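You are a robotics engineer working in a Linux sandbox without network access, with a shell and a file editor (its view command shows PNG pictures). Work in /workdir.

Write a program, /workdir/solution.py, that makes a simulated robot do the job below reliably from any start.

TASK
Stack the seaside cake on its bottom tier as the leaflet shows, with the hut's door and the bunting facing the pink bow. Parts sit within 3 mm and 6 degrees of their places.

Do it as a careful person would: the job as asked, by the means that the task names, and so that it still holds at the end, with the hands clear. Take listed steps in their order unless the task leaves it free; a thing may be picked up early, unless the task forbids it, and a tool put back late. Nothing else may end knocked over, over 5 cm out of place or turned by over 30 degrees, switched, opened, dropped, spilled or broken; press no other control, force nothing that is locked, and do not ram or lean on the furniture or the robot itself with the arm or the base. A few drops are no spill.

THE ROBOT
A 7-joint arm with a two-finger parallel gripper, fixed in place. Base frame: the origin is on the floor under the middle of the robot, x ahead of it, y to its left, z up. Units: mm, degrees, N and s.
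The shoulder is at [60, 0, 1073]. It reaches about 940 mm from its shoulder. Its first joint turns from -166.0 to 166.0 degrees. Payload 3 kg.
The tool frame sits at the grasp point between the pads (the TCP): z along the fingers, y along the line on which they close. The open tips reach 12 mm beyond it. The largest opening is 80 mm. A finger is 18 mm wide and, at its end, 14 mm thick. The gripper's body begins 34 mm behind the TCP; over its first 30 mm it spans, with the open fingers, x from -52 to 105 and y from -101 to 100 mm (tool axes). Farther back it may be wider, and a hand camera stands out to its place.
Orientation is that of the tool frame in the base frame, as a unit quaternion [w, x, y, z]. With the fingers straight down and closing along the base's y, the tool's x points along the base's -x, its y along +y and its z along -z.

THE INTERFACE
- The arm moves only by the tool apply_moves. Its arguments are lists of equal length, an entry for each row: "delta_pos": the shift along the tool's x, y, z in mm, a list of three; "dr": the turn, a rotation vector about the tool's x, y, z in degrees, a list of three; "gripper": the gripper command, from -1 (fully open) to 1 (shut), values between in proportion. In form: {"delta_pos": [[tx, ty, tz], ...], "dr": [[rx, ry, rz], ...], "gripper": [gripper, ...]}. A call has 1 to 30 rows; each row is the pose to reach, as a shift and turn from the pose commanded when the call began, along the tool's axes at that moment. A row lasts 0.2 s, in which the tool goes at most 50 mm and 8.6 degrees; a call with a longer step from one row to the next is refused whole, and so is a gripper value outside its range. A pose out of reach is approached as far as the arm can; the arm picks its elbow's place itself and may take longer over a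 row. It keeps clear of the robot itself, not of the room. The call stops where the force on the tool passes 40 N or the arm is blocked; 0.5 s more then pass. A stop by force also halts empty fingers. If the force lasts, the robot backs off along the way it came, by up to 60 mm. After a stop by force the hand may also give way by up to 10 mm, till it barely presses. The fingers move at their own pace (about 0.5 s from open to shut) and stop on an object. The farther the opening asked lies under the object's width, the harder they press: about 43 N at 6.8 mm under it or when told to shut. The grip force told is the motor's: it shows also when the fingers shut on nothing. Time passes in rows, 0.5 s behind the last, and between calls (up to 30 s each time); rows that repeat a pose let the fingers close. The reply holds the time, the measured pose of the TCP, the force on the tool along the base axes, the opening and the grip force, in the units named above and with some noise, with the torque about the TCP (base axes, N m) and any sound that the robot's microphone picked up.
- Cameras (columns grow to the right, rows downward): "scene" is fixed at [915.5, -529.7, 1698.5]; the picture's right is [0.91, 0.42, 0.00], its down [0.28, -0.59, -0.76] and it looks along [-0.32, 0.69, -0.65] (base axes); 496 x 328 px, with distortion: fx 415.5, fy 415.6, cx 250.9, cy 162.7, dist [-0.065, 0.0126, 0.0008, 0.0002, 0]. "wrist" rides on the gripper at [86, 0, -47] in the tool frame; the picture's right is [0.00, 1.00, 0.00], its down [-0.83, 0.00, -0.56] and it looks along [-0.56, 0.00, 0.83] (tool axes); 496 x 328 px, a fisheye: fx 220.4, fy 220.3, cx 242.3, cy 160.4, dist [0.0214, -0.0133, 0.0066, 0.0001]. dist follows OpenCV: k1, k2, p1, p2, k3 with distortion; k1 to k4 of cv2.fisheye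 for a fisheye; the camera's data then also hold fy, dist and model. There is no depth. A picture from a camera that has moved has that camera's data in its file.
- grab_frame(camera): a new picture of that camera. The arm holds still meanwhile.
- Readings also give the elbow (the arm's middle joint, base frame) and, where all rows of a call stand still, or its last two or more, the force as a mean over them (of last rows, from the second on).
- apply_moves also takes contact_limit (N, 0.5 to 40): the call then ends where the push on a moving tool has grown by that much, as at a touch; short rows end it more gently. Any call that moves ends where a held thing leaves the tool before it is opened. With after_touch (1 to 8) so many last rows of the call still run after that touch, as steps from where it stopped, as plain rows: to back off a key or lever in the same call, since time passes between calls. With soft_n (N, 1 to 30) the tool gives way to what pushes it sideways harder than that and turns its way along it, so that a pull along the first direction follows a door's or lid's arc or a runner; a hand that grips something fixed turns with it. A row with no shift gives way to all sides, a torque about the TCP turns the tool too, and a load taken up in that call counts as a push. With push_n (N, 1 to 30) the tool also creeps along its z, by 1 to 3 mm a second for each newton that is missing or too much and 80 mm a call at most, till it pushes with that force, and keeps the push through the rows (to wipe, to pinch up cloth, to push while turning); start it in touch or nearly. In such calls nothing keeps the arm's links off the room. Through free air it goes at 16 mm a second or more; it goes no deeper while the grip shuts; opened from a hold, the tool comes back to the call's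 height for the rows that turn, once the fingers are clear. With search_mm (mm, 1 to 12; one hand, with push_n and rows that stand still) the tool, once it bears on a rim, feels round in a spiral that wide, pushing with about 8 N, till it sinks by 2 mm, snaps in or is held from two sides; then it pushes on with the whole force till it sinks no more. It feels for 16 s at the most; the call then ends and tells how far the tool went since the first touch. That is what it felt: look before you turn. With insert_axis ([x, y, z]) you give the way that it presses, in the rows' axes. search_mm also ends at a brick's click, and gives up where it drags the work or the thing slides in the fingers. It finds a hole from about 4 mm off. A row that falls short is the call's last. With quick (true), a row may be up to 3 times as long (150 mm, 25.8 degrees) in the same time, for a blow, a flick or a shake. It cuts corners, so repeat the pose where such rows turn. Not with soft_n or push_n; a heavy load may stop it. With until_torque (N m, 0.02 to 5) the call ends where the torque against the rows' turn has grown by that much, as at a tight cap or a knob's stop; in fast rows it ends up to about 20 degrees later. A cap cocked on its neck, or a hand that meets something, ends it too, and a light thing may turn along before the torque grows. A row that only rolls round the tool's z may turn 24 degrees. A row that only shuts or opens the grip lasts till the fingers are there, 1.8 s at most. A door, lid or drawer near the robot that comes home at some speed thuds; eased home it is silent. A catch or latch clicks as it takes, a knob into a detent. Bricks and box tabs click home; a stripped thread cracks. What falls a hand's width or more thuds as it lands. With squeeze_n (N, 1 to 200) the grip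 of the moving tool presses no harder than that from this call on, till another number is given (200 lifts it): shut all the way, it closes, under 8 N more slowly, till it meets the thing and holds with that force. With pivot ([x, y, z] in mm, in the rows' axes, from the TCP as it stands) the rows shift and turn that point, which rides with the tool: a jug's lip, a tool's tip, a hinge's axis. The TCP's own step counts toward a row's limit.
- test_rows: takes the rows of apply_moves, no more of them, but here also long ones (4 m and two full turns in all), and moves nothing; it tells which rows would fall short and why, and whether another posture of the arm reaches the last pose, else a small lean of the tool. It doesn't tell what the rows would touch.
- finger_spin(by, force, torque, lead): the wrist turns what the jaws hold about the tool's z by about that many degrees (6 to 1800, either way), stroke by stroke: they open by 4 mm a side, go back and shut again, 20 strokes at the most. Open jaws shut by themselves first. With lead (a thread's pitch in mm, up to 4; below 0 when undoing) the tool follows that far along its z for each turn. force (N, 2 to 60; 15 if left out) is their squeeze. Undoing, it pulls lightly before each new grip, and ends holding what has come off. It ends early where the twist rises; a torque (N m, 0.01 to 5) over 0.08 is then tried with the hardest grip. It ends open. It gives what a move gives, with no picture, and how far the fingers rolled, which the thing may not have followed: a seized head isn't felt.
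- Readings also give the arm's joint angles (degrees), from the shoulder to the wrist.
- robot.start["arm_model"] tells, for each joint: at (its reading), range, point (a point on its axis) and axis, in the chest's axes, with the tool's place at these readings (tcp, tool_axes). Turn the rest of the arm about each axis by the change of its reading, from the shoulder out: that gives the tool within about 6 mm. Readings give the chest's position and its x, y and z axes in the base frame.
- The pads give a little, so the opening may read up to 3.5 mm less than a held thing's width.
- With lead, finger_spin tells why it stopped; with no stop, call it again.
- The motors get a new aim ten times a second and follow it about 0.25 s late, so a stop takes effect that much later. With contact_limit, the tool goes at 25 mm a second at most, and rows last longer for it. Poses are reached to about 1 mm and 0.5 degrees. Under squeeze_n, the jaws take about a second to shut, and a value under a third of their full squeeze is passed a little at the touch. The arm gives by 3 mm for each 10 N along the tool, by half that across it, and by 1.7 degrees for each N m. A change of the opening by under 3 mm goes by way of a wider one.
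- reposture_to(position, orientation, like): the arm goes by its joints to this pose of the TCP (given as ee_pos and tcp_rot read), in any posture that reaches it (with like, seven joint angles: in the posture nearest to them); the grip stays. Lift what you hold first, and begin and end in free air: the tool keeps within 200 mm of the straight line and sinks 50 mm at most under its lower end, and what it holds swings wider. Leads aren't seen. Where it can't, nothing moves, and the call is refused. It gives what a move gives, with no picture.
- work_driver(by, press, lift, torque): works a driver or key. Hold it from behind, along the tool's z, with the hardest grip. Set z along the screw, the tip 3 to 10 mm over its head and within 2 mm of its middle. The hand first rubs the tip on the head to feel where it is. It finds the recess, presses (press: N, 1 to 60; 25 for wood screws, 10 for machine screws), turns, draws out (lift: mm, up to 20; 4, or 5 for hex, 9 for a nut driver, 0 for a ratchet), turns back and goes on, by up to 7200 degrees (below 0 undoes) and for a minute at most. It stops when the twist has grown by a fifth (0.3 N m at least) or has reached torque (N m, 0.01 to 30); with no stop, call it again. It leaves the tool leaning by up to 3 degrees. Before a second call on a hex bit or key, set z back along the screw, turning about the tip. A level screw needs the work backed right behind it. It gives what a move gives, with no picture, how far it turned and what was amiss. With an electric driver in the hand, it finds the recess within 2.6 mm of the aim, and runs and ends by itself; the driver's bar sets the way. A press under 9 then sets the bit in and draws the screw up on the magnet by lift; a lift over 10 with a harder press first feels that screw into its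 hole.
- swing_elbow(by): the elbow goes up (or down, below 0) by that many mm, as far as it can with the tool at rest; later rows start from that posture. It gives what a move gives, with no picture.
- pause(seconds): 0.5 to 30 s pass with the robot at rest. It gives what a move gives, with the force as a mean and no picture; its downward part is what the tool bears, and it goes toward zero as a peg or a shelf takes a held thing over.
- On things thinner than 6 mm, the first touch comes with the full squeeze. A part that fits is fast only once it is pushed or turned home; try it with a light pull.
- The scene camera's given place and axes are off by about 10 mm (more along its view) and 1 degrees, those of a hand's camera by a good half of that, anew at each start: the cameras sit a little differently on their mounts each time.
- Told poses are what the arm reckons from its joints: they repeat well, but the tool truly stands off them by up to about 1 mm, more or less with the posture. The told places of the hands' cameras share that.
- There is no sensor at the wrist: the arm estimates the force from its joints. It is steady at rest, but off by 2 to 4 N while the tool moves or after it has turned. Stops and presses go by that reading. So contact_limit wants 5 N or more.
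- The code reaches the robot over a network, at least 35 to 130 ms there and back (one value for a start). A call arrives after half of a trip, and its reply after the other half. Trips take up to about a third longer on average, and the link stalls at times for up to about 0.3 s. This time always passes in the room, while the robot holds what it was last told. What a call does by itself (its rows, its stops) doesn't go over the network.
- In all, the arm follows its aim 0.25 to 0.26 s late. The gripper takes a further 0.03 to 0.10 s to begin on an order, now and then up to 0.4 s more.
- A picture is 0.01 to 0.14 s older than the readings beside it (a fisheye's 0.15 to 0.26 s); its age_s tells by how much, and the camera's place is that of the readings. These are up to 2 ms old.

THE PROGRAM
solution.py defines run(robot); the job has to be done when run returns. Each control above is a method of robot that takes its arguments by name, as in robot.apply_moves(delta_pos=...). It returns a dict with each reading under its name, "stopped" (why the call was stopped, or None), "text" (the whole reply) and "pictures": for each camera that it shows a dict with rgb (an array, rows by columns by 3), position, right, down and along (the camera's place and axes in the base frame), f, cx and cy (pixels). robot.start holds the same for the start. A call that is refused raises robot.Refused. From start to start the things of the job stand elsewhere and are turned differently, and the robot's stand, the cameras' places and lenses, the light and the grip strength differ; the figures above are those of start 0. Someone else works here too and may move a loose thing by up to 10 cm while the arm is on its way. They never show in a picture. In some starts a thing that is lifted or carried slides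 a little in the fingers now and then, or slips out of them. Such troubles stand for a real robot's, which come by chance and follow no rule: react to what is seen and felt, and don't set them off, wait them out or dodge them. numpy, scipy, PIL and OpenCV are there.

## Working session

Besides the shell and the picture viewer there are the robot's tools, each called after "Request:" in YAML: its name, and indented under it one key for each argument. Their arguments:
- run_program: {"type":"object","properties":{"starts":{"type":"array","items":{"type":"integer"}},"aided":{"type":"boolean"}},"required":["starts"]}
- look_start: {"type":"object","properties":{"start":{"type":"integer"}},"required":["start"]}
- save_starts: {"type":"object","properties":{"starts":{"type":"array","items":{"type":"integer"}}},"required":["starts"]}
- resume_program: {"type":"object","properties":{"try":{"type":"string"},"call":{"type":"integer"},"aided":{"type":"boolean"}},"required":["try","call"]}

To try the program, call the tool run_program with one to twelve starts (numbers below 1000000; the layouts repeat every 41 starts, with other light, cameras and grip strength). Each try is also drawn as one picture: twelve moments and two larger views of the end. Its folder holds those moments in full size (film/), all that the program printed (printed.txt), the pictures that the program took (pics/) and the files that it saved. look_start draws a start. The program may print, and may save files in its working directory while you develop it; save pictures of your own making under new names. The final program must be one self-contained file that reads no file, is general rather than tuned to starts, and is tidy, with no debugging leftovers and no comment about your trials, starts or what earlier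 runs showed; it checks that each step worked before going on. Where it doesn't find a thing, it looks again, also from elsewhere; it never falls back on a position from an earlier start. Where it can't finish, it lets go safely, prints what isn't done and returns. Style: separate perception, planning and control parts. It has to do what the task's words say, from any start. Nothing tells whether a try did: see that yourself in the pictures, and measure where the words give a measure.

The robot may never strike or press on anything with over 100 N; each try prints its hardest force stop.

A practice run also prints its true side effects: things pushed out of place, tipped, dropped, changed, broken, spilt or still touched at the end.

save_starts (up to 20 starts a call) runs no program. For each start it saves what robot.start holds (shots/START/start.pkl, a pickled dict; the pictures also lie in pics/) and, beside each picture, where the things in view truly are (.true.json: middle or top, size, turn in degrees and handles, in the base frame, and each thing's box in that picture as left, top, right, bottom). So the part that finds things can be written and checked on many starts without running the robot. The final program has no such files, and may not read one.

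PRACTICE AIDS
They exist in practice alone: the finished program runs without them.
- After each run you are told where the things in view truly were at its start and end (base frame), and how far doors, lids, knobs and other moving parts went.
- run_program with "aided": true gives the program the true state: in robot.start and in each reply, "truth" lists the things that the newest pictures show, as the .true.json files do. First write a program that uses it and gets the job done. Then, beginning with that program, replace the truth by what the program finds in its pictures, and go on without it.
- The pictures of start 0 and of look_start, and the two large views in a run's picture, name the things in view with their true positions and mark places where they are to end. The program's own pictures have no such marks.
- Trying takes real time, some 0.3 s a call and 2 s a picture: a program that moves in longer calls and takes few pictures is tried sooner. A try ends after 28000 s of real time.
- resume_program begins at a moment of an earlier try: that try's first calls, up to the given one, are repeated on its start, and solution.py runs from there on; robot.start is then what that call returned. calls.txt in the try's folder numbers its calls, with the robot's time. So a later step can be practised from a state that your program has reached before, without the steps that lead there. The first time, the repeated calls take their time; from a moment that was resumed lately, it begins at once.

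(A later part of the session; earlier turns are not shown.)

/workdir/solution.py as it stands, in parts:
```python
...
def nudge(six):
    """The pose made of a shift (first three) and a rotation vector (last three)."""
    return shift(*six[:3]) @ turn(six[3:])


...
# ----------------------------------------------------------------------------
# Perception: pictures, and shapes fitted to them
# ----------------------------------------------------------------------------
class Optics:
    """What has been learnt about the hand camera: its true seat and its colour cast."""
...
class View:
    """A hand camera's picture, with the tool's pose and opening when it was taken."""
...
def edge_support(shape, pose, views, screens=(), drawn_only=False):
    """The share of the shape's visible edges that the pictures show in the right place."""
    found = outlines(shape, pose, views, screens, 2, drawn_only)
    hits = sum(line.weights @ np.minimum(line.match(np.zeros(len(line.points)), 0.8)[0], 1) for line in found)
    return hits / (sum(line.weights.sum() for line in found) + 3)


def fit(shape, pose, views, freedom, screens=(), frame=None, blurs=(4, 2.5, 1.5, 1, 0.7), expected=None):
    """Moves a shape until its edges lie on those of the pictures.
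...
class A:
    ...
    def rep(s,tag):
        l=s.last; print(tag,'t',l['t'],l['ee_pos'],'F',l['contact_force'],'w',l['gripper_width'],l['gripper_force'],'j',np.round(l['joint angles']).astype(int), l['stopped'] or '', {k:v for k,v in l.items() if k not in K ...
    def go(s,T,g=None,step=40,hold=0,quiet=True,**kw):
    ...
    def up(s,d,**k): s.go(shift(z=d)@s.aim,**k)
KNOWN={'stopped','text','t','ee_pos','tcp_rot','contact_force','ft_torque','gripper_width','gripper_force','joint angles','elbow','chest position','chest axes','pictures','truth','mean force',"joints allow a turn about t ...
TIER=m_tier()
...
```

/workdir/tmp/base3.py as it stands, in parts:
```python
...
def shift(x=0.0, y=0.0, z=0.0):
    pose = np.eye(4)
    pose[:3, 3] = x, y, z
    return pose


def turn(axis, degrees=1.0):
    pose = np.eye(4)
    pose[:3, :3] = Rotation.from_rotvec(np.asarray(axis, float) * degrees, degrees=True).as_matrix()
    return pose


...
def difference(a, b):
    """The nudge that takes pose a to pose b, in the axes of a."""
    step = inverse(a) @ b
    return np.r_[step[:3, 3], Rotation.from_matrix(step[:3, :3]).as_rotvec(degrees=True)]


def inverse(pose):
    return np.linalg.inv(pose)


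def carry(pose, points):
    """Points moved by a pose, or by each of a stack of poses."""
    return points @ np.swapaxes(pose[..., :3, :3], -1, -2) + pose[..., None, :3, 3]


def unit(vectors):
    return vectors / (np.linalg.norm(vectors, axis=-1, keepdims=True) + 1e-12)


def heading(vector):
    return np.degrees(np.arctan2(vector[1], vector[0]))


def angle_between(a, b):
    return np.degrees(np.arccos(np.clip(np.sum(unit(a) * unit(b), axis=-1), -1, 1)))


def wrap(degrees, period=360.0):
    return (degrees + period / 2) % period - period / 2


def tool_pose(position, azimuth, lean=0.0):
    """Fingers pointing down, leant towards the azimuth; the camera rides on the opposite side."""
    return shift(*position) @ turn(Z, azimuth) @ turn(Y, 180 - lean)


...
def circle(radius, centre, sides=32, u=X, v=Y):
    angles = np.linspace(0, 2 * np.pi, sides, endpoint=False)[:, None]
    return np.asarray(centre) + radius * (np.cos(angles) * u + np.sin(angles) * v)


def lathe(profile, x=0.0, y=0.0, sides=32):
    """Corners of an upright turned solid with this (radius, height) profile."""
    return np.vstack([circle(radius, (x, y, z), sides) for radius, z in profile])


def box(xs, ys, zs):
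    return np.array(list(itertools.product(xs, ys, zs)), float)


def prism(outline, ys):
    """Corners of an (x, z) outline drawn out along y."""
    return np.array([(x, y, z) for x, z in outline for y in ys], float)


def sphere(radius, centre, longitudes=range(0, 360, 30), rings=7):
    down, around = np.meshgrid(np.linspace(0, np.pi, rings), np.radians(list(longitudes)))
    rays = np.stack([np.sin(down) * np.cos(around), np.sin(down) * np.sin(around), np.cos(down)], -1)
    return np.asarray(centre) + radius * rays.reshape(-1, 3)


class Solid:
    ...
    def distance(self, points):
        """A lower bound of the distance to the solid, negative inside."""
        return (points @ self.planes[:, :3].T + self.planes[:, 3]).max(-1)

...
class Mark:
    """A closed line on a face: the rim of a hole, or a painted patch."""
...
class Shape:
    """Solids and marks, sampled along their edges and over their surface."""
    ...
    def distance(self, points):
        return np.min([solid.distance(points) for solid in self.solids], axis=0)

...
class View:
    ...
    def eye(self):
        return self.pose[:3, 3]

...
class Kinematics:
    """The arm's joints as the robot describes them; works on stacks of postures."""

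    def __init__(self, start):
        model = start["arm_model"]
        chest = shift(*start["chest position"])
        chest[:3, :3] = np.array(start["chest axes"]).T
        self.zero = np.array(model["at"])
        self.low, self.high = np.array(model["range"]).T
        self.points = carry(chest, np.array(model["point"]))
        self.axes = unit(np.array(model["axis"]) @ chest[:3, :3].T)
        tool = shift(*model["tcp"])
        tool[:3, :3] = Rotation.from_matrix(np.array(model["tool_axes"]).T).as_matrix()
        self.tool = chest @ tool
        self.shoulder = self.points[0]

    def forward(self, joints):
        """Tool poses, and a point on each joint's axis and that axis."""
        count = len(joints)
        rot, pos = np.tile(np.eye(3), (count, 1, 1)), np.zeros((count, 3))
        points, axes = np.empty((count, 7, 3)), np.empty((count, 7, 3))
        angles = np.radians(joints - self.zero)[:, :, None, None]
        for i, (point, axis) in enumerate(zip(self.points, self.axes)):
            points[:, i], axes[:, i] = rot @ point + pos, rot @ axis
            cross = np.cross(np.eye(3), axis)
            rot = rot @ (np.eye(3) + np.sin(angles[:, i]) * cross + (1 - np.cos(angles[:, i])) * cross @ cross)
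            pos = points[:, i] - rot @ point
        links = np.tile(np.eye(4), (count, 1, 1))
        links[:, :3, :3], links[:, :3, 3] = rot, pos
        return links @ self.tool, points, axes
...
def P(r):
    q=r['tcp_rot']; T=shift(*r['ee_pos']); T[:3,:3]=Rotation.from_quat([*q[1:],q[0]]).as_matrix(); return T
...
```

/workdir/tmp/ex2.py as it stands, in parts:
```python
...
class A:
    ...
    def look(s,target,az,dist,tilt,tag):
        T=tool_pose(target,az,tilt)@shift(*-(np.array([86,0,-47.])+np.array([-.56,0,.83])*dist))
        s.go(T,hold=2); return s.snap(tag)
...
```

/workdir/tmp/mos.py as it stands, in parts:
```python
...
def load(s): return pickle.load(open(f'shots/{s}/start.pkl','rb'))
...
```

```bash
cd /workdir; cat > src/c_things.py <<'EOF'


def upright_patch(xs, zs, y):
    return np.array([(xs[0], y, zs[0]), (xs[1], y, zs[0]), (xs[1], y, zs[1]), (xs[0], y, zs[1])], float)


def cake(radius, bottom, top, fillet, sides):
    arc = [(radius - fillet * (1 - np.cos(a)), top - fillet * (1 - np.sin(a))) for a in np.radians([0, 30, 60, 90])]
    return lathe([(radius, bottom), *arc], sides=sides)


# Each thing has its origin under its middle and its front towards -y.
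TIER_TOP = 80.0
PILLAR_HOLES = [(38, 38), (-38, 38), (-38, -38), (38, -38)]
BALL_HOLE = (69, 0)


def tier_shape():
    holes = [Mark(circle(9, (x, y, TIER_TOP)), Z, 3) for x, y in PILLAR_HOLES]
    holes.append(Mark(turn(Z, 45)[:3, :3].dot(circle(7.35, (0, 0, TIER_TOP), 4).T).T, Z, 3))
    holes.append(Mark(circle(3, (*BALL_HOLE, TIER_TOP), 16), Z, 6))
    return Shape([Solid(cake(90, 8, TIER_TOP, 5, 72), weight=0.3),
                  Solid(lathe([(109.5, 0), (109.5, 8)], sides=72), weight=0.3)], holes, step=2)


def hut_shape():
    solids = [Solid(prism([(-18, 16), (18, 16), (18, 50.9), (0, 66.8), (-18, 50.9)], (-16, 16)), "pink"),
              Solid(box((-4.7, 4.7), (-4.7, 4.7), (0, 16)))]
    marks = [Mark(upright_patch((-7.2, 7.2), (16, 42), -16.5), -Y, 1, "blue"),
             Mark(circle(4.2, (0, -16.5, 52.5), 16, X, Z), -Y, 1, "yellow")]
    for side in (-1, 1):
        roof = [(0, 70.5), (22.4 * side, 50.8), (20.6 * side, 48.7), (0, 66.8)]
        solids.append(Solid(prism(roof, (-18.1, 18.1)), "lime"))
        marks.append(Mark(upright_patch((7.7 * side, 12.9 * side), (16, 50.9), -16), -Y, 0.5, "white"))
    return Shape(solids, marks)


def ball_shape():
    stripes = [Solid(sphere(14.1, (0, 0, 30.8), np.linspace(45 * k, 45 * k + 45, 4), 13), colour)
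               for k, colour in enumerate(["red", "white", "yellow", "white"] * 2)]
    return Shape([*stripes, Solid(lathe([(1.6, 0), (2.6, 1.5), (2.6, 17.7)], sides=16))])


def pillar_shape():
    return Shape([Solid(lathe([(7, 0), (8.5, 2), (8.5, 36.5)])),
                  Solid(lathe([(11, 36.5), (12.5, 37.7), (13, 41), (12.5, 44.3), (11, 45.5)]), weight=0.5),
                  Solid(lathe([(9.6, 45.5), (9.6, 104.3)])), Solid(lathe([(12.6, 104.3), (12.6, 115.3)]))],
                 [Mark(circle(5.4, (0, 0, 115.3), 24), Z, 2)])


def plate_shape():
    angles = np.linspace(0, 2 * np.pi, 128, endpoint=False)[:, None]
    rim = circle(70.4 + 2.6 * np.abs(np.cos(8 * angles)), (0, 0, 0), 128)
    solids = [Solid(lathe([(70.4, 9), (70.4, 13.5)], sides=48), weight=0),
              Solid(lathe([(6, 13.5), (6, 42), (1.5, 47)], sides=24))]
    solids += [Solid(lathe([(5, 0), (5, 9)], x, y, 12), weight=0) for x, y in PILLAR_HOLES]
    return Shape(solids, [Mark(rim + 13.5 * Z, Z), Mark(rim + 9 * Z, Z, 0.3)], step=2)


def top_tier_shape():
    tower = np.linspace((12, 62.2), (10.1, 96.3), 5)
    solids = [Solid(lathe(tower[k:k + 2], sides=24), colour) for k, colour in enumerate(["red", "white"] * 2)]
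    solids += [Solid(cake(50, 0, 62.2, 6, 48), "sky", 0.7), Solid(lathe([(13, 96.3), (13, 99.3)], sides=24), "red"),
               Solid(lathe([(7.2, 99.3), (7.2, 106.3)], sides=16), "yellow", 0.5),
               Solid(lathe([(9.1, 106.3), (0, 112)], sides=16), "red")]
    return Shape(solids, [Mark(circle(2.6, (x, 0, 62.2), 16), Z, 5) for x in (-34, 34)])


def arch_shape():
    solids = [Solid(box((-34, 34), (-2, 2), (91.8, 100.2)), "wood")]
    for x in (-34, 34):
        solids += [Solid(lathe([(2.3, 0), (2.3, 101.8)], x, sides=16), "wood"), Solid(sphere(4, (x, 0, 104.8)), "pink")]
    flag = np.array([(-5.6, 91.8), (5.6, 91.8), (5.6, 80.8), (0, 73.2), (-5.6, 80.8)])
    solids += [Solid(prism(flag + (x, 0), (-0.4, 0.4)), colour, 0.5)
               for x, colour in zip(range(-24, 25, 12), ["yellow", "blue", "pink", "blue", "yellow"])]
    return Shape(solids)


FINGER = Shape([Solid(box((-10, 10), (0, 15), (-13, 13))),
                Solid(np.vstack([box((-10, 10), (2, 20), (-8,)), box((-12, 12), (14, 42), (-34,))]))], step=5)


@dataclass
class Grip:
    """The tool's pose in a part's frame, the part's width there, and how unwelcome that hold is."""
    pose: np.ndarray
    width: float
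    cost: float


def grips(point, width, azimuths, leans, cost=0.0, short=0.0):
    """Holds round a point of a part; short keeps the fingers back by that much."""
    return [Grip(tool_pose(point, azimuth, lean) @ shift(z=-short), width, cost + abs(lean) / 10)
            for azimuth in azimuths for lean in leans]


ALL_ROUND = range(0, 360, 15)
ANY_LEAN = range(-90, 91, 6)


@dataclass(eq=False)
class Kind:
    """period: the turn about its z after which it fits its place again; peg: how deep it sinks into its place."""
    name: str
    shape: Shape
    period: float = 360.0
    peg: float = 0.0
    grips: list = field(default_factory=list)


TIER = Kind("bottom tier", tier_shape())
HUT = Kind("beach hut", hut_shape(), 360, 16,
           grips((0, 0, 42), 32, (0, 180), ANY_LEAN) + grips((0, 0, 50), 44.5, (90, 270), ANY_LEAN, cost=6))
BALL = Kind("beach ball", ball_shape(), 15, 17, grips((0, 0, 30.8), 28, ALL_ROUND, ANY_LEAN, short=3.5))
PILLAR = Kind("cake pillar", pillar_shape(), 15, 36.5, grips((0, 0, 109), 25, ALL_ROUND, ANY_LEAN))
PLATE = Kind("separator plate", plate_shape(), 22.5, 9, grips((0, 0, 32), 12, ALL_ROUND, range(-36, 19, 6)))
TOP_TIER = Kind("top tier", top_tier_shape(), 180, 33.5, grips((0, 0, 83), 21.5, ALL_ROUND, range(-42, 25, 6)))
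ARCH = Kind("bunting arch", arch_shape(), 360, 20, grips((0, 0, 97), 4, (0, 180), range(-30, 31, 6)))
FOAM = Kind("foam block", Shape([Solid(box((-75, 75), (-65, 65), (0, 24.5)), "foam")], step=4), 180)
RACK = Kind("pillar block", Shape([Solid(box((-58, 58), (-58, 58), (0, 30.5)), "wood")], step=4), 90)
LEAFLET = Kind("leaflet", Shape([Solid(prism([(-96.5, 0), (54, 265.5), (57, 264.5), (-92.5, 0)],
                                             (-210, 210))[:, [1, 0, 2]])], step=8))


@dataclass(eq=False)
class Thing:
    kind: Kind
    pose: np.ndarray

    @property
    def middle(self):
        return carry(self.pose, self.kind.shape.centre[None])[0]
EOF
cat > src/f_plan.py <<'EOF'


# ----------------------------------------------------------------------------
# Planning: postures, clearance, routes and grasps
# ----------------------------------------------------------------------------

class Kinematics:
    """The arm's joints as the robot describes them; works on stacks of postures."""

    def __init__(self, start):
        model = start["arm_model"]
        chest = shift(*start["chest position"])
        chest[:3, :3] = np.array(start["chest axes"]).T
        self.zero = np.array(model["at"])
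        self.low, self.high = np.array(model["range"]).T + [[10], [-10]]
        self.low[3], self.low[5] = 42, 12  # short of a stretched elbow and a straight wrist
        self.points = carry(chest, np.array(model["point"]))
        self.axes = unit(np.array(model["axis"]) @ chest[:3, :3].T)
        tool = shift(*model["tcp"])
        tool[:3, :3] = Rotation.from_matrix(np.array(model["tool_axes"]).T).as_matrix()
        self.tool = chest @ tool
        self.shoulder = self.points[0]

    def forward(self, joints):
        """Tool poses, and a point on each joint's axis and that axis."""
        count = len(joints)
        rot, pos = np.tile(np.eye(3), (count, 1, 1)), np.zeros((count, 3))
        points, axes = np.empty((count, 7, 3)), np.empty((count, 7, 3))
        angles = np.radians(joints - self.zero)[:, :, None, None]
        for i, (point, axis) in enumerate(zip(self.points, self.axes)):
            points[:, i], axes[:, i] = rot @ point + pos, rot @ axis
            cross = np.cross(np.eye(3), axis)
            rot = rot @ (np.eye(3) + np.sin(angles[:, i]) * cross + (1 - np.cos(angles[:, i])) * cross @ cross)
            pos = points[:, i] - rot @ point
        links = np.tile(np.eye(4), (count, 1, 1))
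        links[:, :3, :3], links[:, :3, 3] = rot, pos
        return links @ self.tool, points, axes

    def _first_guess(self, poses):
        joints = np.tile([0.0, 15, 0, 95, 0, 70, 0], (len(poses), 1))
        joints[:, 0] = heading((poses[:, :3, 3] - 200 * poses[:, :3, 2] - self.shoulder).T)
        across = np.einsum("nij,ni->jn", self.forward(joints)[0][:, :3, :3], poses[:, :3, 0])
        joints[:, 6] = heading(across)
        return joints

    def solve(self, poses, seeds=None):
        """Postures with the elbow up (or near the seeds), and how many degrees each has to spare."""
        joints = self._first_guess(poses) if seeds is None else np.array(seeds, float)
        free, busy = [0, 1, 3, 4, 5, 6], np.arange(len(poses))
        for _ in range(30):
            tools, points, axes = self.forward(joints[busy])
            turns = Rotation.from_matrix(poses[busy, :3, :3] @ np.swapaxes(tools[:, :3, :3], 1, 2)).as_rotvec()
            misses = np.c_[(poses[busy, :3, 3] - tools[:, :3, 3]) / 300, turns]
            slopes = np.concatenate([np.cross(axes, tools[:, None, :3, 3] - points) / 300, axes], -1)[:, free]
            steps = np.linalg.solve(slopes @ np.swapaxes(slopes, 1, 2) + 1e-3 * np.eye(6), slopes @ misses[..., None])
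            steps = np.degrees(steps[..., 0])
            joints[np.ix_(busy, free)] += steps / np.maximum(1, np.abs(steps).max(1, keepdims=True) / 20)
            joints[:, 3] = np.maximum(joints[:, 3], self.low[3] - 8)
            busy = busy[np.abs(misses).max(1) > 1e-4]
            if not len(busy):
                break
        if seeds is None:
            middle = (self.low[6] + self.high[6]) / 2
            joints[:, 6] = middle + wrap(joints[:, 6] - middle)
        spare = np.minimum(joints - self.low, self.high - joints).min(1)
        spare[busy] = -90
        return joints, spare


def lattice(xs, ys, zs, step):
    """Points on the faces of a box."""
    ticks = [np.linspace(low, high, int(np.ceil((high - low) / step)) + 1) for low, high in (xs, ys, zs)]
    points = box(*ticks)
    return points[((points == points.min(0)) | (points == points.max(0))).any(1)]


HAND_POINTS = np.vstack([lattice((-52, 45), (-101, 101), (-100, -34), 12), lattice((45, 110), (-30, 30), (-80, -34), 12)]
                        + [circle(55, (0, 0, z), 24) for z in range(-290, -100, 15)])
FINGER_POINTS = np.vstack([lattice((-9, 9), (0, 14), (-8, 12), 5), lattice((-10, 10), (14, 28), (-21, -14), 7),
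                           lattice((-12, 12), (14, 42), (-34, -27), 7)])
ARM_RADIUS = 70.0


def finger_points(opening):
    one = FINGER_POINTS + Y * opening / 2
    return np.vstack([one, one * (1, -1, 1)])


class Relief:
    """How high the table and the things on it reach, over a grid round the robot."""
    CELL, CELLS = 2.0, 1200

    def __init__(self, table, things):
        self.heights = np.full((self.CELLS, self.CELLS), table, np.float32)
        self._grown = {}
        for thing in things:
            for solid in thing.kind.shape.solids:
                self._add(solid, thing.pose)

    def _cells(self, points):
        return np.clip(np.rint(points[..., :2] / self.CELL).astype(int) + self.CELLS // 2, 0, self.CELLS - 1)

    def _add(self, solid, pose):
        cells = self._cells(carry(pose, solid.corners))
        window = tuple(slice(max(low - 1, 0), min(high + 2, self.CELLS)) for low, high in zip(cells.min(0), cells.max(0)))
        places = (np.moveaxis(np.mgrid[window], 0, -1) - self.CELLS // 2) * self.CELL
        planes = solid.planes @ inverse(pose)
        rise = np.where(np.abs(planes[:, 2]) < 1e-4, 1e-4, planes[:, 2])
        levels = -(places @ planes[:, :2].T + planes[:, 3] - 1.0) / rise
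        top, bottom = levels[..., rise > 0].min(-1), levels[..., rise < 0].max(-1)
        self.heights[window] = np.maximum(self.heights[window], np.where(top > bottom, top - 1.0, 0))

    def gaps(self, points, around=0.0):
        """How far the points are above all that stands within a distance of them."""
        if around not in self._grown:
            size = 2 * round(around / self.CELL) + 1
            shape = cv2.MORPH_ELLIPSE if around < 30 else cv2.MORPH_RECT
            self._grown[around] = cv2.dilate(self.heights, cv2.getStructuringElement(shape, (size, size)))
        cells = self._cells(points)
        return points[..., 2] - self._grown[around][cells[..., 0], cells[..., 1]]


class Planner:
    def __init__(self, start):
        self.kinematics = Kinematics(start)

    def clear(self, joints, relief, opening, margin, load=None):
        """Which postures keep the hand, its load and the forearm a margin away from everything."""
        tools, points, _ = self.kinematics.forward(joints)
        forearm = np.linspace(points[:, 3], points[:, 4], 8, axis=1)
        free = relief.gaps(forearm, ARM_RADIUS).min(1) > ARM_RADIUS + margin
        checks = [(finger_points(opening), margin / 2 if margin < 20 else margin), (HAND_POINTS, margin)]
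        for body, room in checks + ([] if load is None else [(load, margin)]):
            free[free] = relief.gaps(carry(tools[free], body), max(room, 4)).min(1, initial=np.inf) > room
        return free

    def rate(self, poses, relief, opening, moves=()):
        """A cost for working at each pose (infinite where it can't be done), and the postures.

        moves: pairs of a motion in the base frame and one in the tool's that must be possible from there too.
        """
        joints, spare = self.kinematics.solve(poses)
        costs = np.zeros(len(poses))
        for before, after in [(np.eye(4), np.eye(4)), *moves]:
            live = np.flatnonzero(spare > 0)
            if len(live):
                moved, left = self.kinematics.solve(before @ poses[live] @ after, joints[live])
                spare[live] = np.where(self.clear(moved, relief, opening, 4), np.minimum(spare[live], left), -90)
        live = np.flatnonzero(spare > 0)
        for margin in (8, 14):
            costs[live] += 1.5 * ~self.clear(joints[live], relief, opening, margin)
        return np.where(spare > 0, costs + np.maximum(0, 20 - spare) / 8, np.inf), joints

    def route(self, start, goal, relief, opening, load=None):
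        """Postures from start to goal that rise as far as is needed to pass over things; None if there is no way."""
        ends = [self._exits(joints, relief, opening, load) for joints in (start, goal)]
        pairs = sorted(itertools.product(*ends), key=lambda pair: pair[0][0] + pair[1][0])
        for (_, first), (_, second) in pairs:
            middle = self._between(first, second)
            if self.clear(middle, relief, opening, 20, load).all():
                return np.vstack([self._between(start, first), middle[1:], self._between(second, goal)[1:]])
        return None

    def _exits(self, joints, relief, opening, load):
        """Postures in free air above a posture, each with its distance."""
        tool = self.kinematics.forward(joints[None])[0][0]
        inwards = unit((self.kinematics.shoulder - tool[:3, 3]) * (1, 1, 0))
        offsets = [rise * (Z + pull * inwards) for rise in (0, 25, 50, 80, 120, 170, 230, 300) for pull in (0, 0.3, 0.8)]
        offsets = np.unique(offsets, axis=0)
        raised, spare = self.kinematics.solve(np.array([shift(*offset) @ tool for offset in offsets]),
                                              np.tile(joints, (len(offsets), 1)))
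        usable = (spare > min(0, spare[np.argmin(offsets[:, 2])]) - 4) & self.clear(raised, relief, opening, 20, load)
        return [(np.linalg.norm(offset), posture) for offset, posture in zip(offsets[usable], raised[usable])
                if not offset[:2].any() or self.clear(self._between(joints, posture)[1:], relief, opening, 8, load).all()]

    def _between(self, start, goal):
        """Postures along a straight way of the joints, some 20 mm or 4 degrees of the tool apart."""
        tools = self.kinematics.forward(np.linspace(start, goal, 9))[0]
        steps = np.array([difference(a, b) for a, b in zip(tools, tools[1:])])
        longest = max(np.linalg.norm(steps[:, :3], axis=1).max() / 22, np.linalg.norm(steps[:, 3:], axis=1).max() / 4)
        return np.linspace(start, goal, int(np.ceil(8 * longest - 0.01)) + 1)
EOF
cat > tmp/lib.py <<'EOF'
import pickle,sys,time,glob,json
for f in sorted(glob.glob('/workdir/src/[a-h]_*.py')): exec(compile(open(f).read(),f,'exec'))
def Pose(r):
    q=r['tcp_rot']; T=shift(*r['ee_pos']); T[:3,:3]=Rotation.from_quat([*q[1:],q[0]]).as_matrix(); return T
def at(x,y,z,yaw): return shift(x,y,z)@turn(Z,yaw)
def show(T): return 'p %s yaw %.2f tilt %.2f'%(T[:3,3].round(2),heading(T[:3,0]),angle_between(T[:3,2],Z))
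np.set_printoptions(suppress=True,linewidth=200)
EOF
cat > tmp/t_ik.py <<'EOF'
import time; t0=time.time()
exec(open('/workdir/tmp/lib.py').read()); print('load',time.time()-t0)
s=pickle.load(open('shots/24/start.pkl','rb')); P=Planner(s); K=P.kinematics
for run in ('008_start24',):
    log=pickle.load(open(f'runs/{run}/log.pkl','rb'))
    R=[r['reading'] for t,r in log if 'reading' in r]
    T=np.array([Pose(r) for r in R]); J=np.array([r['joint angles'] for r in R])
    q,sp=K.solve(T); F=K.forward(J)[0]
    for a,b,c,f,t in zip(J,q,sp,F,T): print(a.round(),b.round(),round(c),difference(f,t).round(1)[:3])
poses=np.array([tool_pose((600,300,800),a,l) for a in ALL_ROUND for l in ANY_LEAN]); t0=time.time(); q,sp=K.solve(poses); print(len(poses),time.time()-t0)
print((sp.reshape(24,-1)>0).astype(int))
print(len(HAND_POINTS),len(FINGER_POINTS))
EOF
python3 tmp/t_ik.py
```

```text
load 1.9919507503509521
[ 60.   4.   2. 142.  -0.  34.  17.] [ 62.   4.   0. 142.  -0.  34.  17.] 22 [-0.4 -0.5 -0.3]
[ 54.   4.   8. 142.  -0.  33. -73.] [ 62.   4.   0. 142.   1.  33. -74.] 21 [-0.1  0.2 -0.1]
[ 59.   4.   3. 143.  -1.  33. 107.] [ 62.   4.   0. 143.  -0.  33. 107.] 2 [-0.1  0.3 -0. ]
[ 53.  17.   6. 119.   4.  69.  12.] [ 59.  17.   0. 119.   6.  69.  10.] 45 [-0.2 -0.3 -0.6]
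[ 55.  -7.   8. 151.   2.  37.  17.] [ 63.  -7.   0. 151.   0.  37.  18.] 13 [-0.   0.3 -0. ]
[ 45.  37.  22. 103. -19.  44. -73.] [ 65.  35.   0. 103.   0.  42. -85.] 30 [-1.   0.2  0.4]
[60. 46.  6. 80. -2. 74.  6.] [65. 46.  0. 80.  2. 74.  4.] 38 [0.1 0.1 0.3]
[ 76.  35. -12. 103.  10.  42.  89.] [ 65.  35.   0. 103.   0.  42.  95.] 14 [-0.3 -0.4  0.4]
[ 73.  37.  -5. 106.   5.  37.  65.] [ 68.  37.   0. 106.  -0.  37.  68.] 25 [-0.2 -0.2  0.4]
[ 71.  44.  -6. 101.   8.  35.  70.] [ 65.  44.   0. 101.  -0.  35.  75.] 23 [0.8 0.6 0.1]
[ 71.  44.  -6. 101.   8.  35.  70.] [ 65.  44.   0. 101.  -0.  35.  75.] 23 [0.8 0.6 0. ]
[ 71.  40.  -7. 102.   7.  38.  71.] [ 65.  40.   0. 102.  -0.  37.  75.] 25 [ 0.2 -0.4  0.8]
[ -93.   23.   89.   99. -160.   72.  119.] [ -17.    3.    0.   97. -146.   63.  134.] -25 [ 0.1 -0.4  0. ]
[ -92.   24.   88.   99. -164.   75.  119.] [-17.   4.   0.  98. 212.  66. 135.] -58 [-0.   0.6 -0.5]
[ -91.   24.   87.   99. -164.   75.  119.] [-17.   4.   0.  97. 212.  67. 134.] -58 [ 0.4 -0.4  0.3]
[ 68.  42.  -3. 102.   3.  37.  73.] [ 65.  42.   0. 102.   0.  37.  75.] 25 [-0.3 -0.1  0. ]
[ 29.  48. -11.  84.  11.  49.  16.] [21. 48.  0. 84. -0. 48. 21.] 36 [-0.4 -0.  -0.2]
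[ 29.  48. -11.  84.  11.  48.  16.] [21. 48.  0. 84.  0. 48. 21.] 36 [-0.  -0.1 -0. ]
[ 30.  45. -11.  85.  10.  51.  16.] [21. 45.  0. 85. -0. 51. 21.] 39 [-0.3 -0.5 -0. ]
[  82.  -24.  -85.  107. -161.   78.  119.] [ -15.    1.    0.  105. -146.   68. -225.] -26 [-0.1  0.1  0.2]
[  83.  -25.  -86.  107. -164.   80.  119.] [ -15.    1.    0.  105.  213.   71. -225.] -59 [-0.6  0.2  0. ]
[27. 46. -8. 84.  7. 50. 17.] [21. 46.  0. 84. -0. 50. 21.] 38 [ 0.1 -0.2  0. ]
[27. 34. -8. 76.  5. 70. 19.] [21. 34.  0. 77. -0. 70. 21.] 35 [ 0.  -0.5  0.4]
[27. 34. -8. 76.  5. 70. 19.] [21. 34.  0. 77. -0. 70. 21.] 35 [ 0.  -0.5  0.4]
[27. 34. -8. 76.  5. 70. 19.] [21. 34.  0. 77. -0. 70. 21.] 35 [ 0.  -0.6  0.4]
[27. 34. -8. 76.  5. 70. 19.] [21. 34.  0. 77. -0. 70. 21.] 35 [ 0.  -0.5  0.4]
[27. 34. -8. 76.  5. 70. 19.] [21. 34.  0. 77. -0. 70. 21.] 35 [ 0.  -0.5  0.4]
744 0.18945741653442383
[[0 0 0 0 0 0 0 1 1 1 1 1 1 1 1 1 1 1 1 0 1 0 0 0 0 0 1 1 1 1 1]
 [0 0 0 0 0 0 0 1 1 1 1 1 1 1 1 1 1 1 0 0 0 0 0 0 1 0 0 0 0 0 0]
 [0 0 0 0 0 0 0 0 1 1 1 1 1 1 1 1 1 1 0 0 0 0 0 0 0 0 0 0 0 0 0]
 [0 0 0 0 0 0 0 1 1 1 1 1 1 1 1 1 1 1 0 0 0 0 1 1 1 1 0 0 0 0 0]
 [0 0 0 0 0 0 0 1 1 1 1 1 1 1 1 1 1 1 1 1 1 1 1 1 1 1 1 1 1 1 1]
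 [0 0 0 0 0 1 1 1 1 1 1 1 1 1 1 1 1 1 1 1 1 1 1 1 1 1 1 1 1 1 1]
 [0 0 1 1 1 1 1 1 1 1 1 1 1 1 1 1 1 1 1 1 1 1 1 1 1 1 1 1 1 1 1]
 [1 1 1 1 1 1 1 1 1 1 1 1 1 1 1 1 1 1 1 1 1 1 1 1 1 1 1 1 1 1 1]
 [1 1 1 1 1 1 1 1 1 1 1 1 1 1 1 1 1 1 1 1 1 1 1 1 1 1 1 1 1 1 1]
 [1 1 1 1 1 1 1 1 1 1 1 1 1 1 1 1 1 1 1 1 1 1 1 1 1 1 1 1 1 1 1]
 [1 1 1 1 1 1 1 1 1 1 1 1 1 1 1 1 1 1 1 1 1 1 1 1 1 1 1 1 1 0 0]
 [1 1 1 1 1 1 1 1 1 1 1 1 1 1 1 1 1 1 1 1 1 1 1 1 1 1 0 0 0 0 0]
 [1 1 1 1 1 1 1 1 1 1 1 0 1 1 1 1 1 1 1 1 1 1 1 1 0 0 0 0 0 0 0]
 [0 0 0 0 0 0 1 1 0 0 0 0 0 1 1 1 1 1 1 1 1 1 1 1 0 0 0 0 0 0 0]
 [0 0 0 0 0 0 0 0 0 0 0 0 0 1 1 1 1 1 1 1 1 1 1 0 0 0 0 0 0 0 0]
 [0 0 0 0 0 1 1 1 1 0 0 0 0 0 0 1 1 1 1 1 1 1 1 1 0 0 0 0 0 0 0]
 [1 1 1 1 1 1 1 1 1 1 1 1 0 0 0 0 0 0 0 0 0 0 0 0 0 0 0 0 0 0 0]
 [1 1 1 1 1 1 1 1 1 1 1 1 1 0 0 0 0 0 0 0 0 0 0 0 0 0 0 0 0 0 0]
 [1 1 1 1 1 1 1 1 1 1 1 1 1 1 0 0 0 0 0 0 0 0 0 0 0 0 0 0 0 0 0]
 [1 1 1 1 1 1 1 1 1 1 1 1 1 1 1 1 0 0 0 0 0 0 0 0 0 0 0 0 0 0 0]
 [1 1 1 1 1 1 1 1 1 1 1 1 1 1 1 1 1 1 0 0 0 0 0 0 0 0 0 0 0 0 0]
 [1 1 1 1 1 1 1 1 1 1 1 1 1 1 1 1 1 1 1 0 0 0 0 0 0 0 0 0 0 0 0]
 [0 0 1 1 1 1 1 1 1 1 1 1 1 1 1 1 1 1 1 1 0 0 0 0 0 0 0 0 0 0 0]
 [0 0 0 0 0 1 1 1 1 1 1 1 1 1 1 1 1 1 1 1 0 0 0 0 0 0 0 0 1 1 1]]
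1082 156
```

```bash
cd /workdir; sed -i 's/        self.low\[3\], self.low\[5\] = 42, 12  # short of a stretched elbow and a straight wrist/        self.low[3:6], self.high[4] = (42, -110, 12), 110  # no stretched elbow, no straight or flipped wrist/' src/f_plan.py
cat > src/g_arm.py <<'EOF'


# ----------------------------------------------------------------------------
# Control: the arm and its gripper
# ----------------------------------------------------------------------------

class Setback(Exception):
    """A step did not work; it may be tried again after a new look."""


class Arm:
    """Sends absolute poses as rows, and keeps track of the pose that the robot was last told."""
    ROWS, WIDEST, SQUEEZE = 30, 80.0, 20.0

    def __init__(self, robot):
        self.robot, self.reading = robot, robot.start
        self.aim, self.asked_opening = self.pose, self.WIDEST

    @property
    def pose(self):
        w, *vector = self.reading["tcp_rot"]
        pose = shift(*self.reading["ee_pos"])
        pose[:3, :3] = Rotation.from_quat([*vector, w]).as_matrix()
        return pose

    @property
    def joints(self):
        return np.array(self.reading["joint angles"], float)

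    @property
    def opening(self):
        return self.reading["gripper_width"]

    def follow(self, poses, **options):
        """Runs through the poses, a row each; tells whether it got to the end."""
        for first in range(0, len(poses), self.ROWS):
            chunk = poses[first:first + self.ROWS]
            rows = np.array([difference(self.aim, pose) for pose in chunk])
            self.reading = self.robot.apply_moves(
                delta_pos=rows[:, :3].tolist(), dr=rows[:, 3:].tolist(),
                gripper=[1 - 2 * self.asked_opening / self.WIDEST] * len(rows), **options)
            cut_short = self.reading["stopped"] or any("out of reach" in key for key in self.reading)
            self.aim = self.pose if cut_short or "push_n" in options else chunk[-1]
            if cut_short:
                return False
        return True

    def slide(self, target, step=20.0, settle=0, **options):
        """Moves in a straight line, by so many mm a row, and rests there for some rows."""
        way = difference(self.aim, target)
        count = int(max(np.linalg.norm(way[:3]) / step, np.linalg.norm(way[3:]) / min(8, step))) + 1
        return self.follow([self.aim @ nudge(way * k / count) for k in range(1, count + 1)] + [target] * settle, **options)

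    def take_posture(self, target, joints):
        x, y, z, w = Rotation.from_matrix(target[:3, :3]).as_quat()
        self.reading = self.robot.reposture_to(position=target[:3, 3].tolist(), orientation=[w, x, y, z],
                                               like=joints.tolist())
        self.aim = self.pose if self.reading["stopped"] else target
        return not self.reading["stopped"]

    def set_jaws(self, opening):
        self.asked_opening = min(opening, self.WIDEST)
        self.follow([self.aim] * (2 if opening else 5), squeeze_n=self.SQUEEZE)

    def picture(self):
        return self.robot.grab_frame(camera="wrist")["pictures"]["wrist"]
EOF
cat > tmp/x_base.py <<'EOF'

import pickle,time
np.set_printoptions(suppress=True,linewidth=200)
def at(x,y,z,yaw): return shift(x,y,z)@turn(Z,yaw)
def show(T): return 'p %s yaw %.2f tilt %.2f'%(T[:3,3].round(2),heading(T[:3,0]),angle_between(T[:3,2],Z))
KNOWN={'stopped','text','t','ee_pos','tcp_rot','contact_force','ft_torque','gripper_width','gripper_force','joint angles','elbow','chest position','chest axes','pictures','truth','mean force',"joints allow a turn about the tool's z of",'arm_model'}
class E:
    def __init__(s,robot,things):
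        s.a=Arm(robot); s.P=Planner(pickle.load(open('/workdir/shots/24/start.pkl','rb')) if 'arm_model' not in robot.start else robot.start); s.O=Optics(); s.O.correction=nudge([6.77,2.42,12.6,.17,.35,-.42]); s.things=things; s.held=None; s.H=None; s.log=[]
    def rep(s,tag):
        l=s.a.reading; print(' ',tag,'t',l['t'],l['ee_pos'],'err',difference(s.a.aim,s.a.pose).round(1),'F',l['contact_force'],'w',l['gripper_width'],'j',np.round(l['joint angles']).astype(int), l['stopped'] or '', {k:v for k,v in l.items() if k not in KNOWN} or '')
    def relief(s,without=None): return Relief(740,[t for t in s.things if t is not without and t is not s.held])
    def travel(s,T):
        K=s.P.kinematics; q,sp=K.solve(T[None]); assert sp[0]>-5,(q,sp)
        q0=K.solve(s.a.aim[None],s.a.joints[None])[0][0]
        load=None if s.held is None else carry(s.H,s.held.kind.shape.skin)
        way=s.P.route(q0,q[0],s.relief(),s.a.opening,load); poses=K.forward(way)[0]
        ok=s.a.follow(list(poses[2:-1:2])+[T]); s.rep('rows %d'%len(way))
        s.a.take_posture(T,q[0]); s.rep('posture %s'%q[0].round())
    def snap(s,tag):
        p=s.a.picture(); s.log.append((tag,p,s.a.pose,s.a.opening)); pickle.dump(s.log,open('log.pkl','wb'))
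        return View(p,s.a.pose,s.a.opening,s.O)
    def plan(s,t,goals):
        R=s.relief(t); G=t.kind.grips; op=G[0].width+20
        c,_=s.P.rate(np.array([t.pose@g.pose for g in G]),R,op,[(np.eye(4),shift(z=-70)),(shift(z=60),np.eye(4))]); c=c+[g.cost for g in G]
        best=(np.inf,)
        for i in np.argsort(c)[:12]:
            d,_=s.P.rate(np.array([g@G[i].pose for g in goals]),R,G[0].width+10,[(np.eye(4),shift(z=-50)),(shift(z=60),np.eye(4))])
            if c[i]+d.min()<best[0]: best=(c[i]+d.min(),G[i],goals[d.argmin()])
        print('plan',t.kind.name,best[0]); return best[1:]
    def pick(s,t,goals,fr=(3,3,.5,.01,.01,3)):
        a=s.a; g,goal=s.plan(t,goals); G=t.pose@g.pose
        s.travel(G@shift(z=-70)); a.set_jaws(g.width+20); v=s.snap('pre')
        t.pose=fit(t.kind.shape,t.pose,[v],fr); print('found',show(t.pose),edge_support(t.kind.shape,t.pose,[v]))
        G=t.pose@g.pose; a.slide(G,12,1); s.rep('down'); a.set_jaws(0); s.rep('shut'); s.H=inverse(a.pose)@t.pose; s.held=t
        a.slide(shift(z=60)@a.aim,12); return goal
    def hover(s,goal,base,up=12,basefr=(1,1,.3,.01,.01,.5)):
        a=s.a; t=s.held; sh=t.kind.shape
        s.travel(shift(z=t.kind.peg+up+15)@goal@inverse(s.H)); a.slide(shift(z=-15)@a.aim,5,2); v=s.snap('hover'); s.rep('hover')
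        oth=[(o.kind.shape,o.pose) for o in s.things if o is not t and o is not base]
        p=fit(sh,a.pose@s.H,[v],[2,1,1,1,2,2],frame=a.pose,screens=oth+[(base.kind.shape,base.pose)]); print('in hand',difference(a.pose,p@inverse(s.H)).round(2),edge_support(sh,p,[v])); s.H=inverse(a.pose)@p
        b=fit(base.kind.shape,base.pose,[v],basefr,screens=[(sh,p)]+oth); print('base',difference(base.pose,b).round(2),edge_support(base.kind.shape,b,[v],[(sh,p)]+oth))
        return b@inverse(base.pose)@goal
    def probe(s,goal,off,extra=4,lim=6):
        a=s.a; t=s.held; G=nudge([*off[:2],0,0,0,0])@goal@turn(Z,off[2])@inverse(s.H)
        a.slide(shift(z=t.kind.peg+12)@G,6); a.slide(shift(z=t.kind.peg+3)@G,3,1); e=(a.pose@s.H)[:3,3]-goal[:3,3]; top=a.aim
        ok=a.slide(shift(z=-extra)@G,2,contact_limit=lim); s.rep('press'); d=(a.pose@s.H)[:3,3]-goal[:3,3]
        print('PROBE',off,'before',e.round(2),'after',d.round(2))
        if not ok: a.aim=shift(z=a.pose[2,3]-top[2,3])@top
    def out(s,h): s.a.slide(shift(z=h)@s.a.aim,6); s.rep('out')
    def release(s):
        a=s.a; t=s.held; s.snap('in'); t.pose=a.pose@s.H; a.set_jaws(a.opening+12); s.held=None; a.slide(a.aim@shift(z=-50),10,2); v=s.snap('after')
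        oth=[(o.kind.shape,o.pose) for o in s.things if o is not t]
        t.pose=fit(t.kind.shape,t.pose,[v],[2,2,2,1,1,2],oth); print('placed',show(t.pose),edge_support(t.kind.shape,t.pose,[v],oth))
def world():
    tier=Thing(TIER,at(506.95,366.69,740.8,-128.43))
    T=dict(tier=tier,hut=Thing(HUT,at(346,223,740.2,-62)),ball=Thing(BALL,at(788,79,740,-177.5)),plate=Thing(PLATE,at(335,594,740,56)),top=Thing(TOP_TIER,at(732,259,740,4)),arch=Thing(ARCH,at(658,114,744,-45)),
      foam=Thing(FOAM,at(658,114,740,-45)@shift(y=-40)),rack=Thing(RACK,at(283,417,740,-45)),leaf=Thing(LEAFLET,at(582,655,740,-41)))
    for k,(x,y) in enumerate(((238.5,416),(284,371),(283.5,461.3),(329,416.5))): T['p%d'%k]=Thing(PILLAR,at(x,y,744.3,45))
    return T
EOF
cat > tmp/x4.py <<'EOF'
def run(robot):
    T=world(); e=E(robot,list(T.values())); tier=T['tier']
    g=e.pick(T['hut'],[tier.pose@shift(z=64)]); g=e.hover(g,tier); e.probe(g,(0,0,0)); e.release()
    g=e.pick(T['ball'],[tier.pose@shift(69,0,63)@turn(Z,k) for k in ALL_ROUND]); g=e.hover(g,tier); e.probe(g,(0,0,0)); e.release()
    for k,(x,y) in enumerate(PILLAR_HOLES):
        g=e.pick(T['p%d'%k],[tier.pose@shift(x,y,43.5)@turn(Z,k) for k in ALL_ROUND],(3,3,.5,.5,.5,.01)); g=e.hover(g,tier); e.probe(g,(0.8*k,0,0)); e.release()
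EOF
cat src/[a-g]_*.py tmp/x_base.py tmp/x4.py > solution.py
```

```text
(no output)
```

Request:
run_program:
  starts: [24]
  aided: true

```text
start 24: the program ran to its end; ended at 176 s after 108 calls; force stops 0; side effects: none; picture: runs/010_start24/film.png
truly, at the start (base frame, mm): bottom tier middle [506.0, 368.0, 780.0], turned -129.0 degrees; cake pillar middle [238.0, 417.0, 801.0], turned -45.0 degrees; cake pillar middle [283.0, 372.0, 801.0], turned -45.0 degrees; cake pillar middle [283.0, 462.0, 801.0], turned -45.0 degrees; cake pillar middle [328.0, 417.0, 801.0], turned -45.0 degrees; separator plate middle [335.0, 594.0, 763.0], turned 56.0 degrees; top tier middle [732.0, 259.0, 796.0], turned 4.0 degrees; beach hut middle [346.0, 224.0, 775.0], turned -63.0 degrees; beach ball middle [788.0, 79.0, 762.0], turned -177.0 degrees; bunting arch middle [658.0, 114.0, 799.0], turned -45.0 degrees; leaflet middle [582.0, 655.0, 873.0], turned -41.0 degrees
truly, at the end (base frame, mm): bottom tier middle [506.0, 367.0, 780.0], turned -129.0 degrees; cake pillar middle [512.0, 314.0, 839.0], turned -160.0 degrees; cake pillar middle [559.0, 373.0, 839.0], turned -143.0 degrees; cake pillar middle [501.0, 421.0, 839.0], turned 122.0 degrees; cake pillar middle [309.0, 294.0, 753.0], turned -63.0 degrees; separator plate middle [335.0, 594.0, 763.0], turned 56.0 degrees; top tier middle [732.0, 259.0, 796.0], turned 4.0 degrees; beach hut middle [506.0, 367.0, 839.0], turned -129.0 degrees; beach ball middle [463.0, 314.0, 824.0], turned 66.0 degrees; bunting arch middle [658.0, 114.0, 799.0], turned -45.0 degrees; leaflet middle [582.0, 655.0, 873.0], turned -41.0 degrees
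36] 0.7675529769229148
base [ 0.43  0.46 -0.16 -0.   -0.   -0.04] 0.8720398634313093
  press t 143.6 [502.6, 419.8, 927.5] err [ 0.  0.  0. -0.  0. -0.] F [0.7, -0.6, -0.3] w 23.5 j [ 43  20   0 114   0  45  82] stopped in row 6: the force on the tool changed by as much as was asked; the commanded pose now lies on the row's line, as far along as the tool got {'stopped in row 6': "the force on the tool changed by as much as was asked; the commanded pose now lies on the row's line, as far along as the tool got"}
PROBE (1.6, 0, 0) before [ 1.06 -0.49 39.1 ] after [ 1.36  0.01 34.1 ]
placed p [502.12 420.58 819.18] yaw -143.41 tilt 0.86 0.24507806388321038
plan cake pillar 2.001299809098534
  rows 51 t 153.3 [328.5, 416.2, 923.1] err [-0.3  0.5  0.2  0.   0.1 -0.1] F [4.3, -5.8, 8.9] w 35.6 j [ 36   5  22 138  -3  38 -91]  
  posture [ 57.   4.   0. 138.   0.  38. -93.] t 154.6 [328.4, 416.4, 923.2] err [-0.5  0.4  0.1  0.   0.   0. ] F [4.1, -5.5, 8.3] w 35.6 j [ 54   4   3 138   0  38 -92]  
found p [329.3  416.43 744.78] yaw 45.00 tilt 0.32 0.7194619397916816
  down t 157.7 [328.5, 416.5, 853.4] err [-0.2  0.   0.4 -0.1 -0.2  0. ] F [3.7, -5.5, 8.3] w 44.5 j [ 54  14   4 138  -2  28 -92]  
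  shut t 160.1 [328.5, 416.6, 853.8] err [-0.2 -0.  -0.  -0.1 -0.2  0. ] F [4.5, -5.0, 9.3] w 23.5 j [ 54  14   4 138  -2  28 -92]  
  rows 32 t 165.9 [453.9, 360.5, 956.6] err [ 0.  -0.2  0.2 -0.  -0.1 -0.2] F [2.2, -3.1, 4.2] w 23.5 j [ 47   6  -4 129   1  44   5]  
  posture [ 42.   6.   0. 129.   0.  45.   6.] t 167.0 [453.7, 360.6, 956.6] err [ 0.1  0.   0.2 -0.  -0.1 -0.3] F [2.2, -3.1, 4.2] w 23.5 j [ 47   6  -4 129   1  44   5]  
  hover t 168.8 [453.7, 360.6, 941.7] err [ 0.1  0.   0.1 -0.  -0.1 -0.3] F [1.7, -3.2, 4.2] w 23.5 j [ 46   8  -4 130   1  42   5]  
in hand [ 0.07 -0.02  0.06  0.78 -0.04 -0.23] 0.7228166075511032
base [-0.12 -0.32 -0.14 -0.   -0.   -0.06] 0.7676812546407341
  press t 172.7 [456.0, 361.2, 929.5] err [ 0. -0.  0. -0. -0.  0.] F [0.3, 0.1, -0.3] w 23.5 j [ 41   9   1 130   1  41   6] stopped in row 4: the force on the tool changed by as much as was asked; the commanded pose now lies on the row's line, as far along as the tool got {'stopped in row 4': "the force on the tool changed by as much as was asked; the commanded pose now lies on the row's line, as far along as the tool got"}
PROBE (2.4000000000000004, 0, 0) before [ 3.02  0.28 39.06] after [ 2.98 -0.1  36.26]
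placed p [453.16 360.43 818.36] yaw -68.72 tilt 2.60 0.23809110641236028
```

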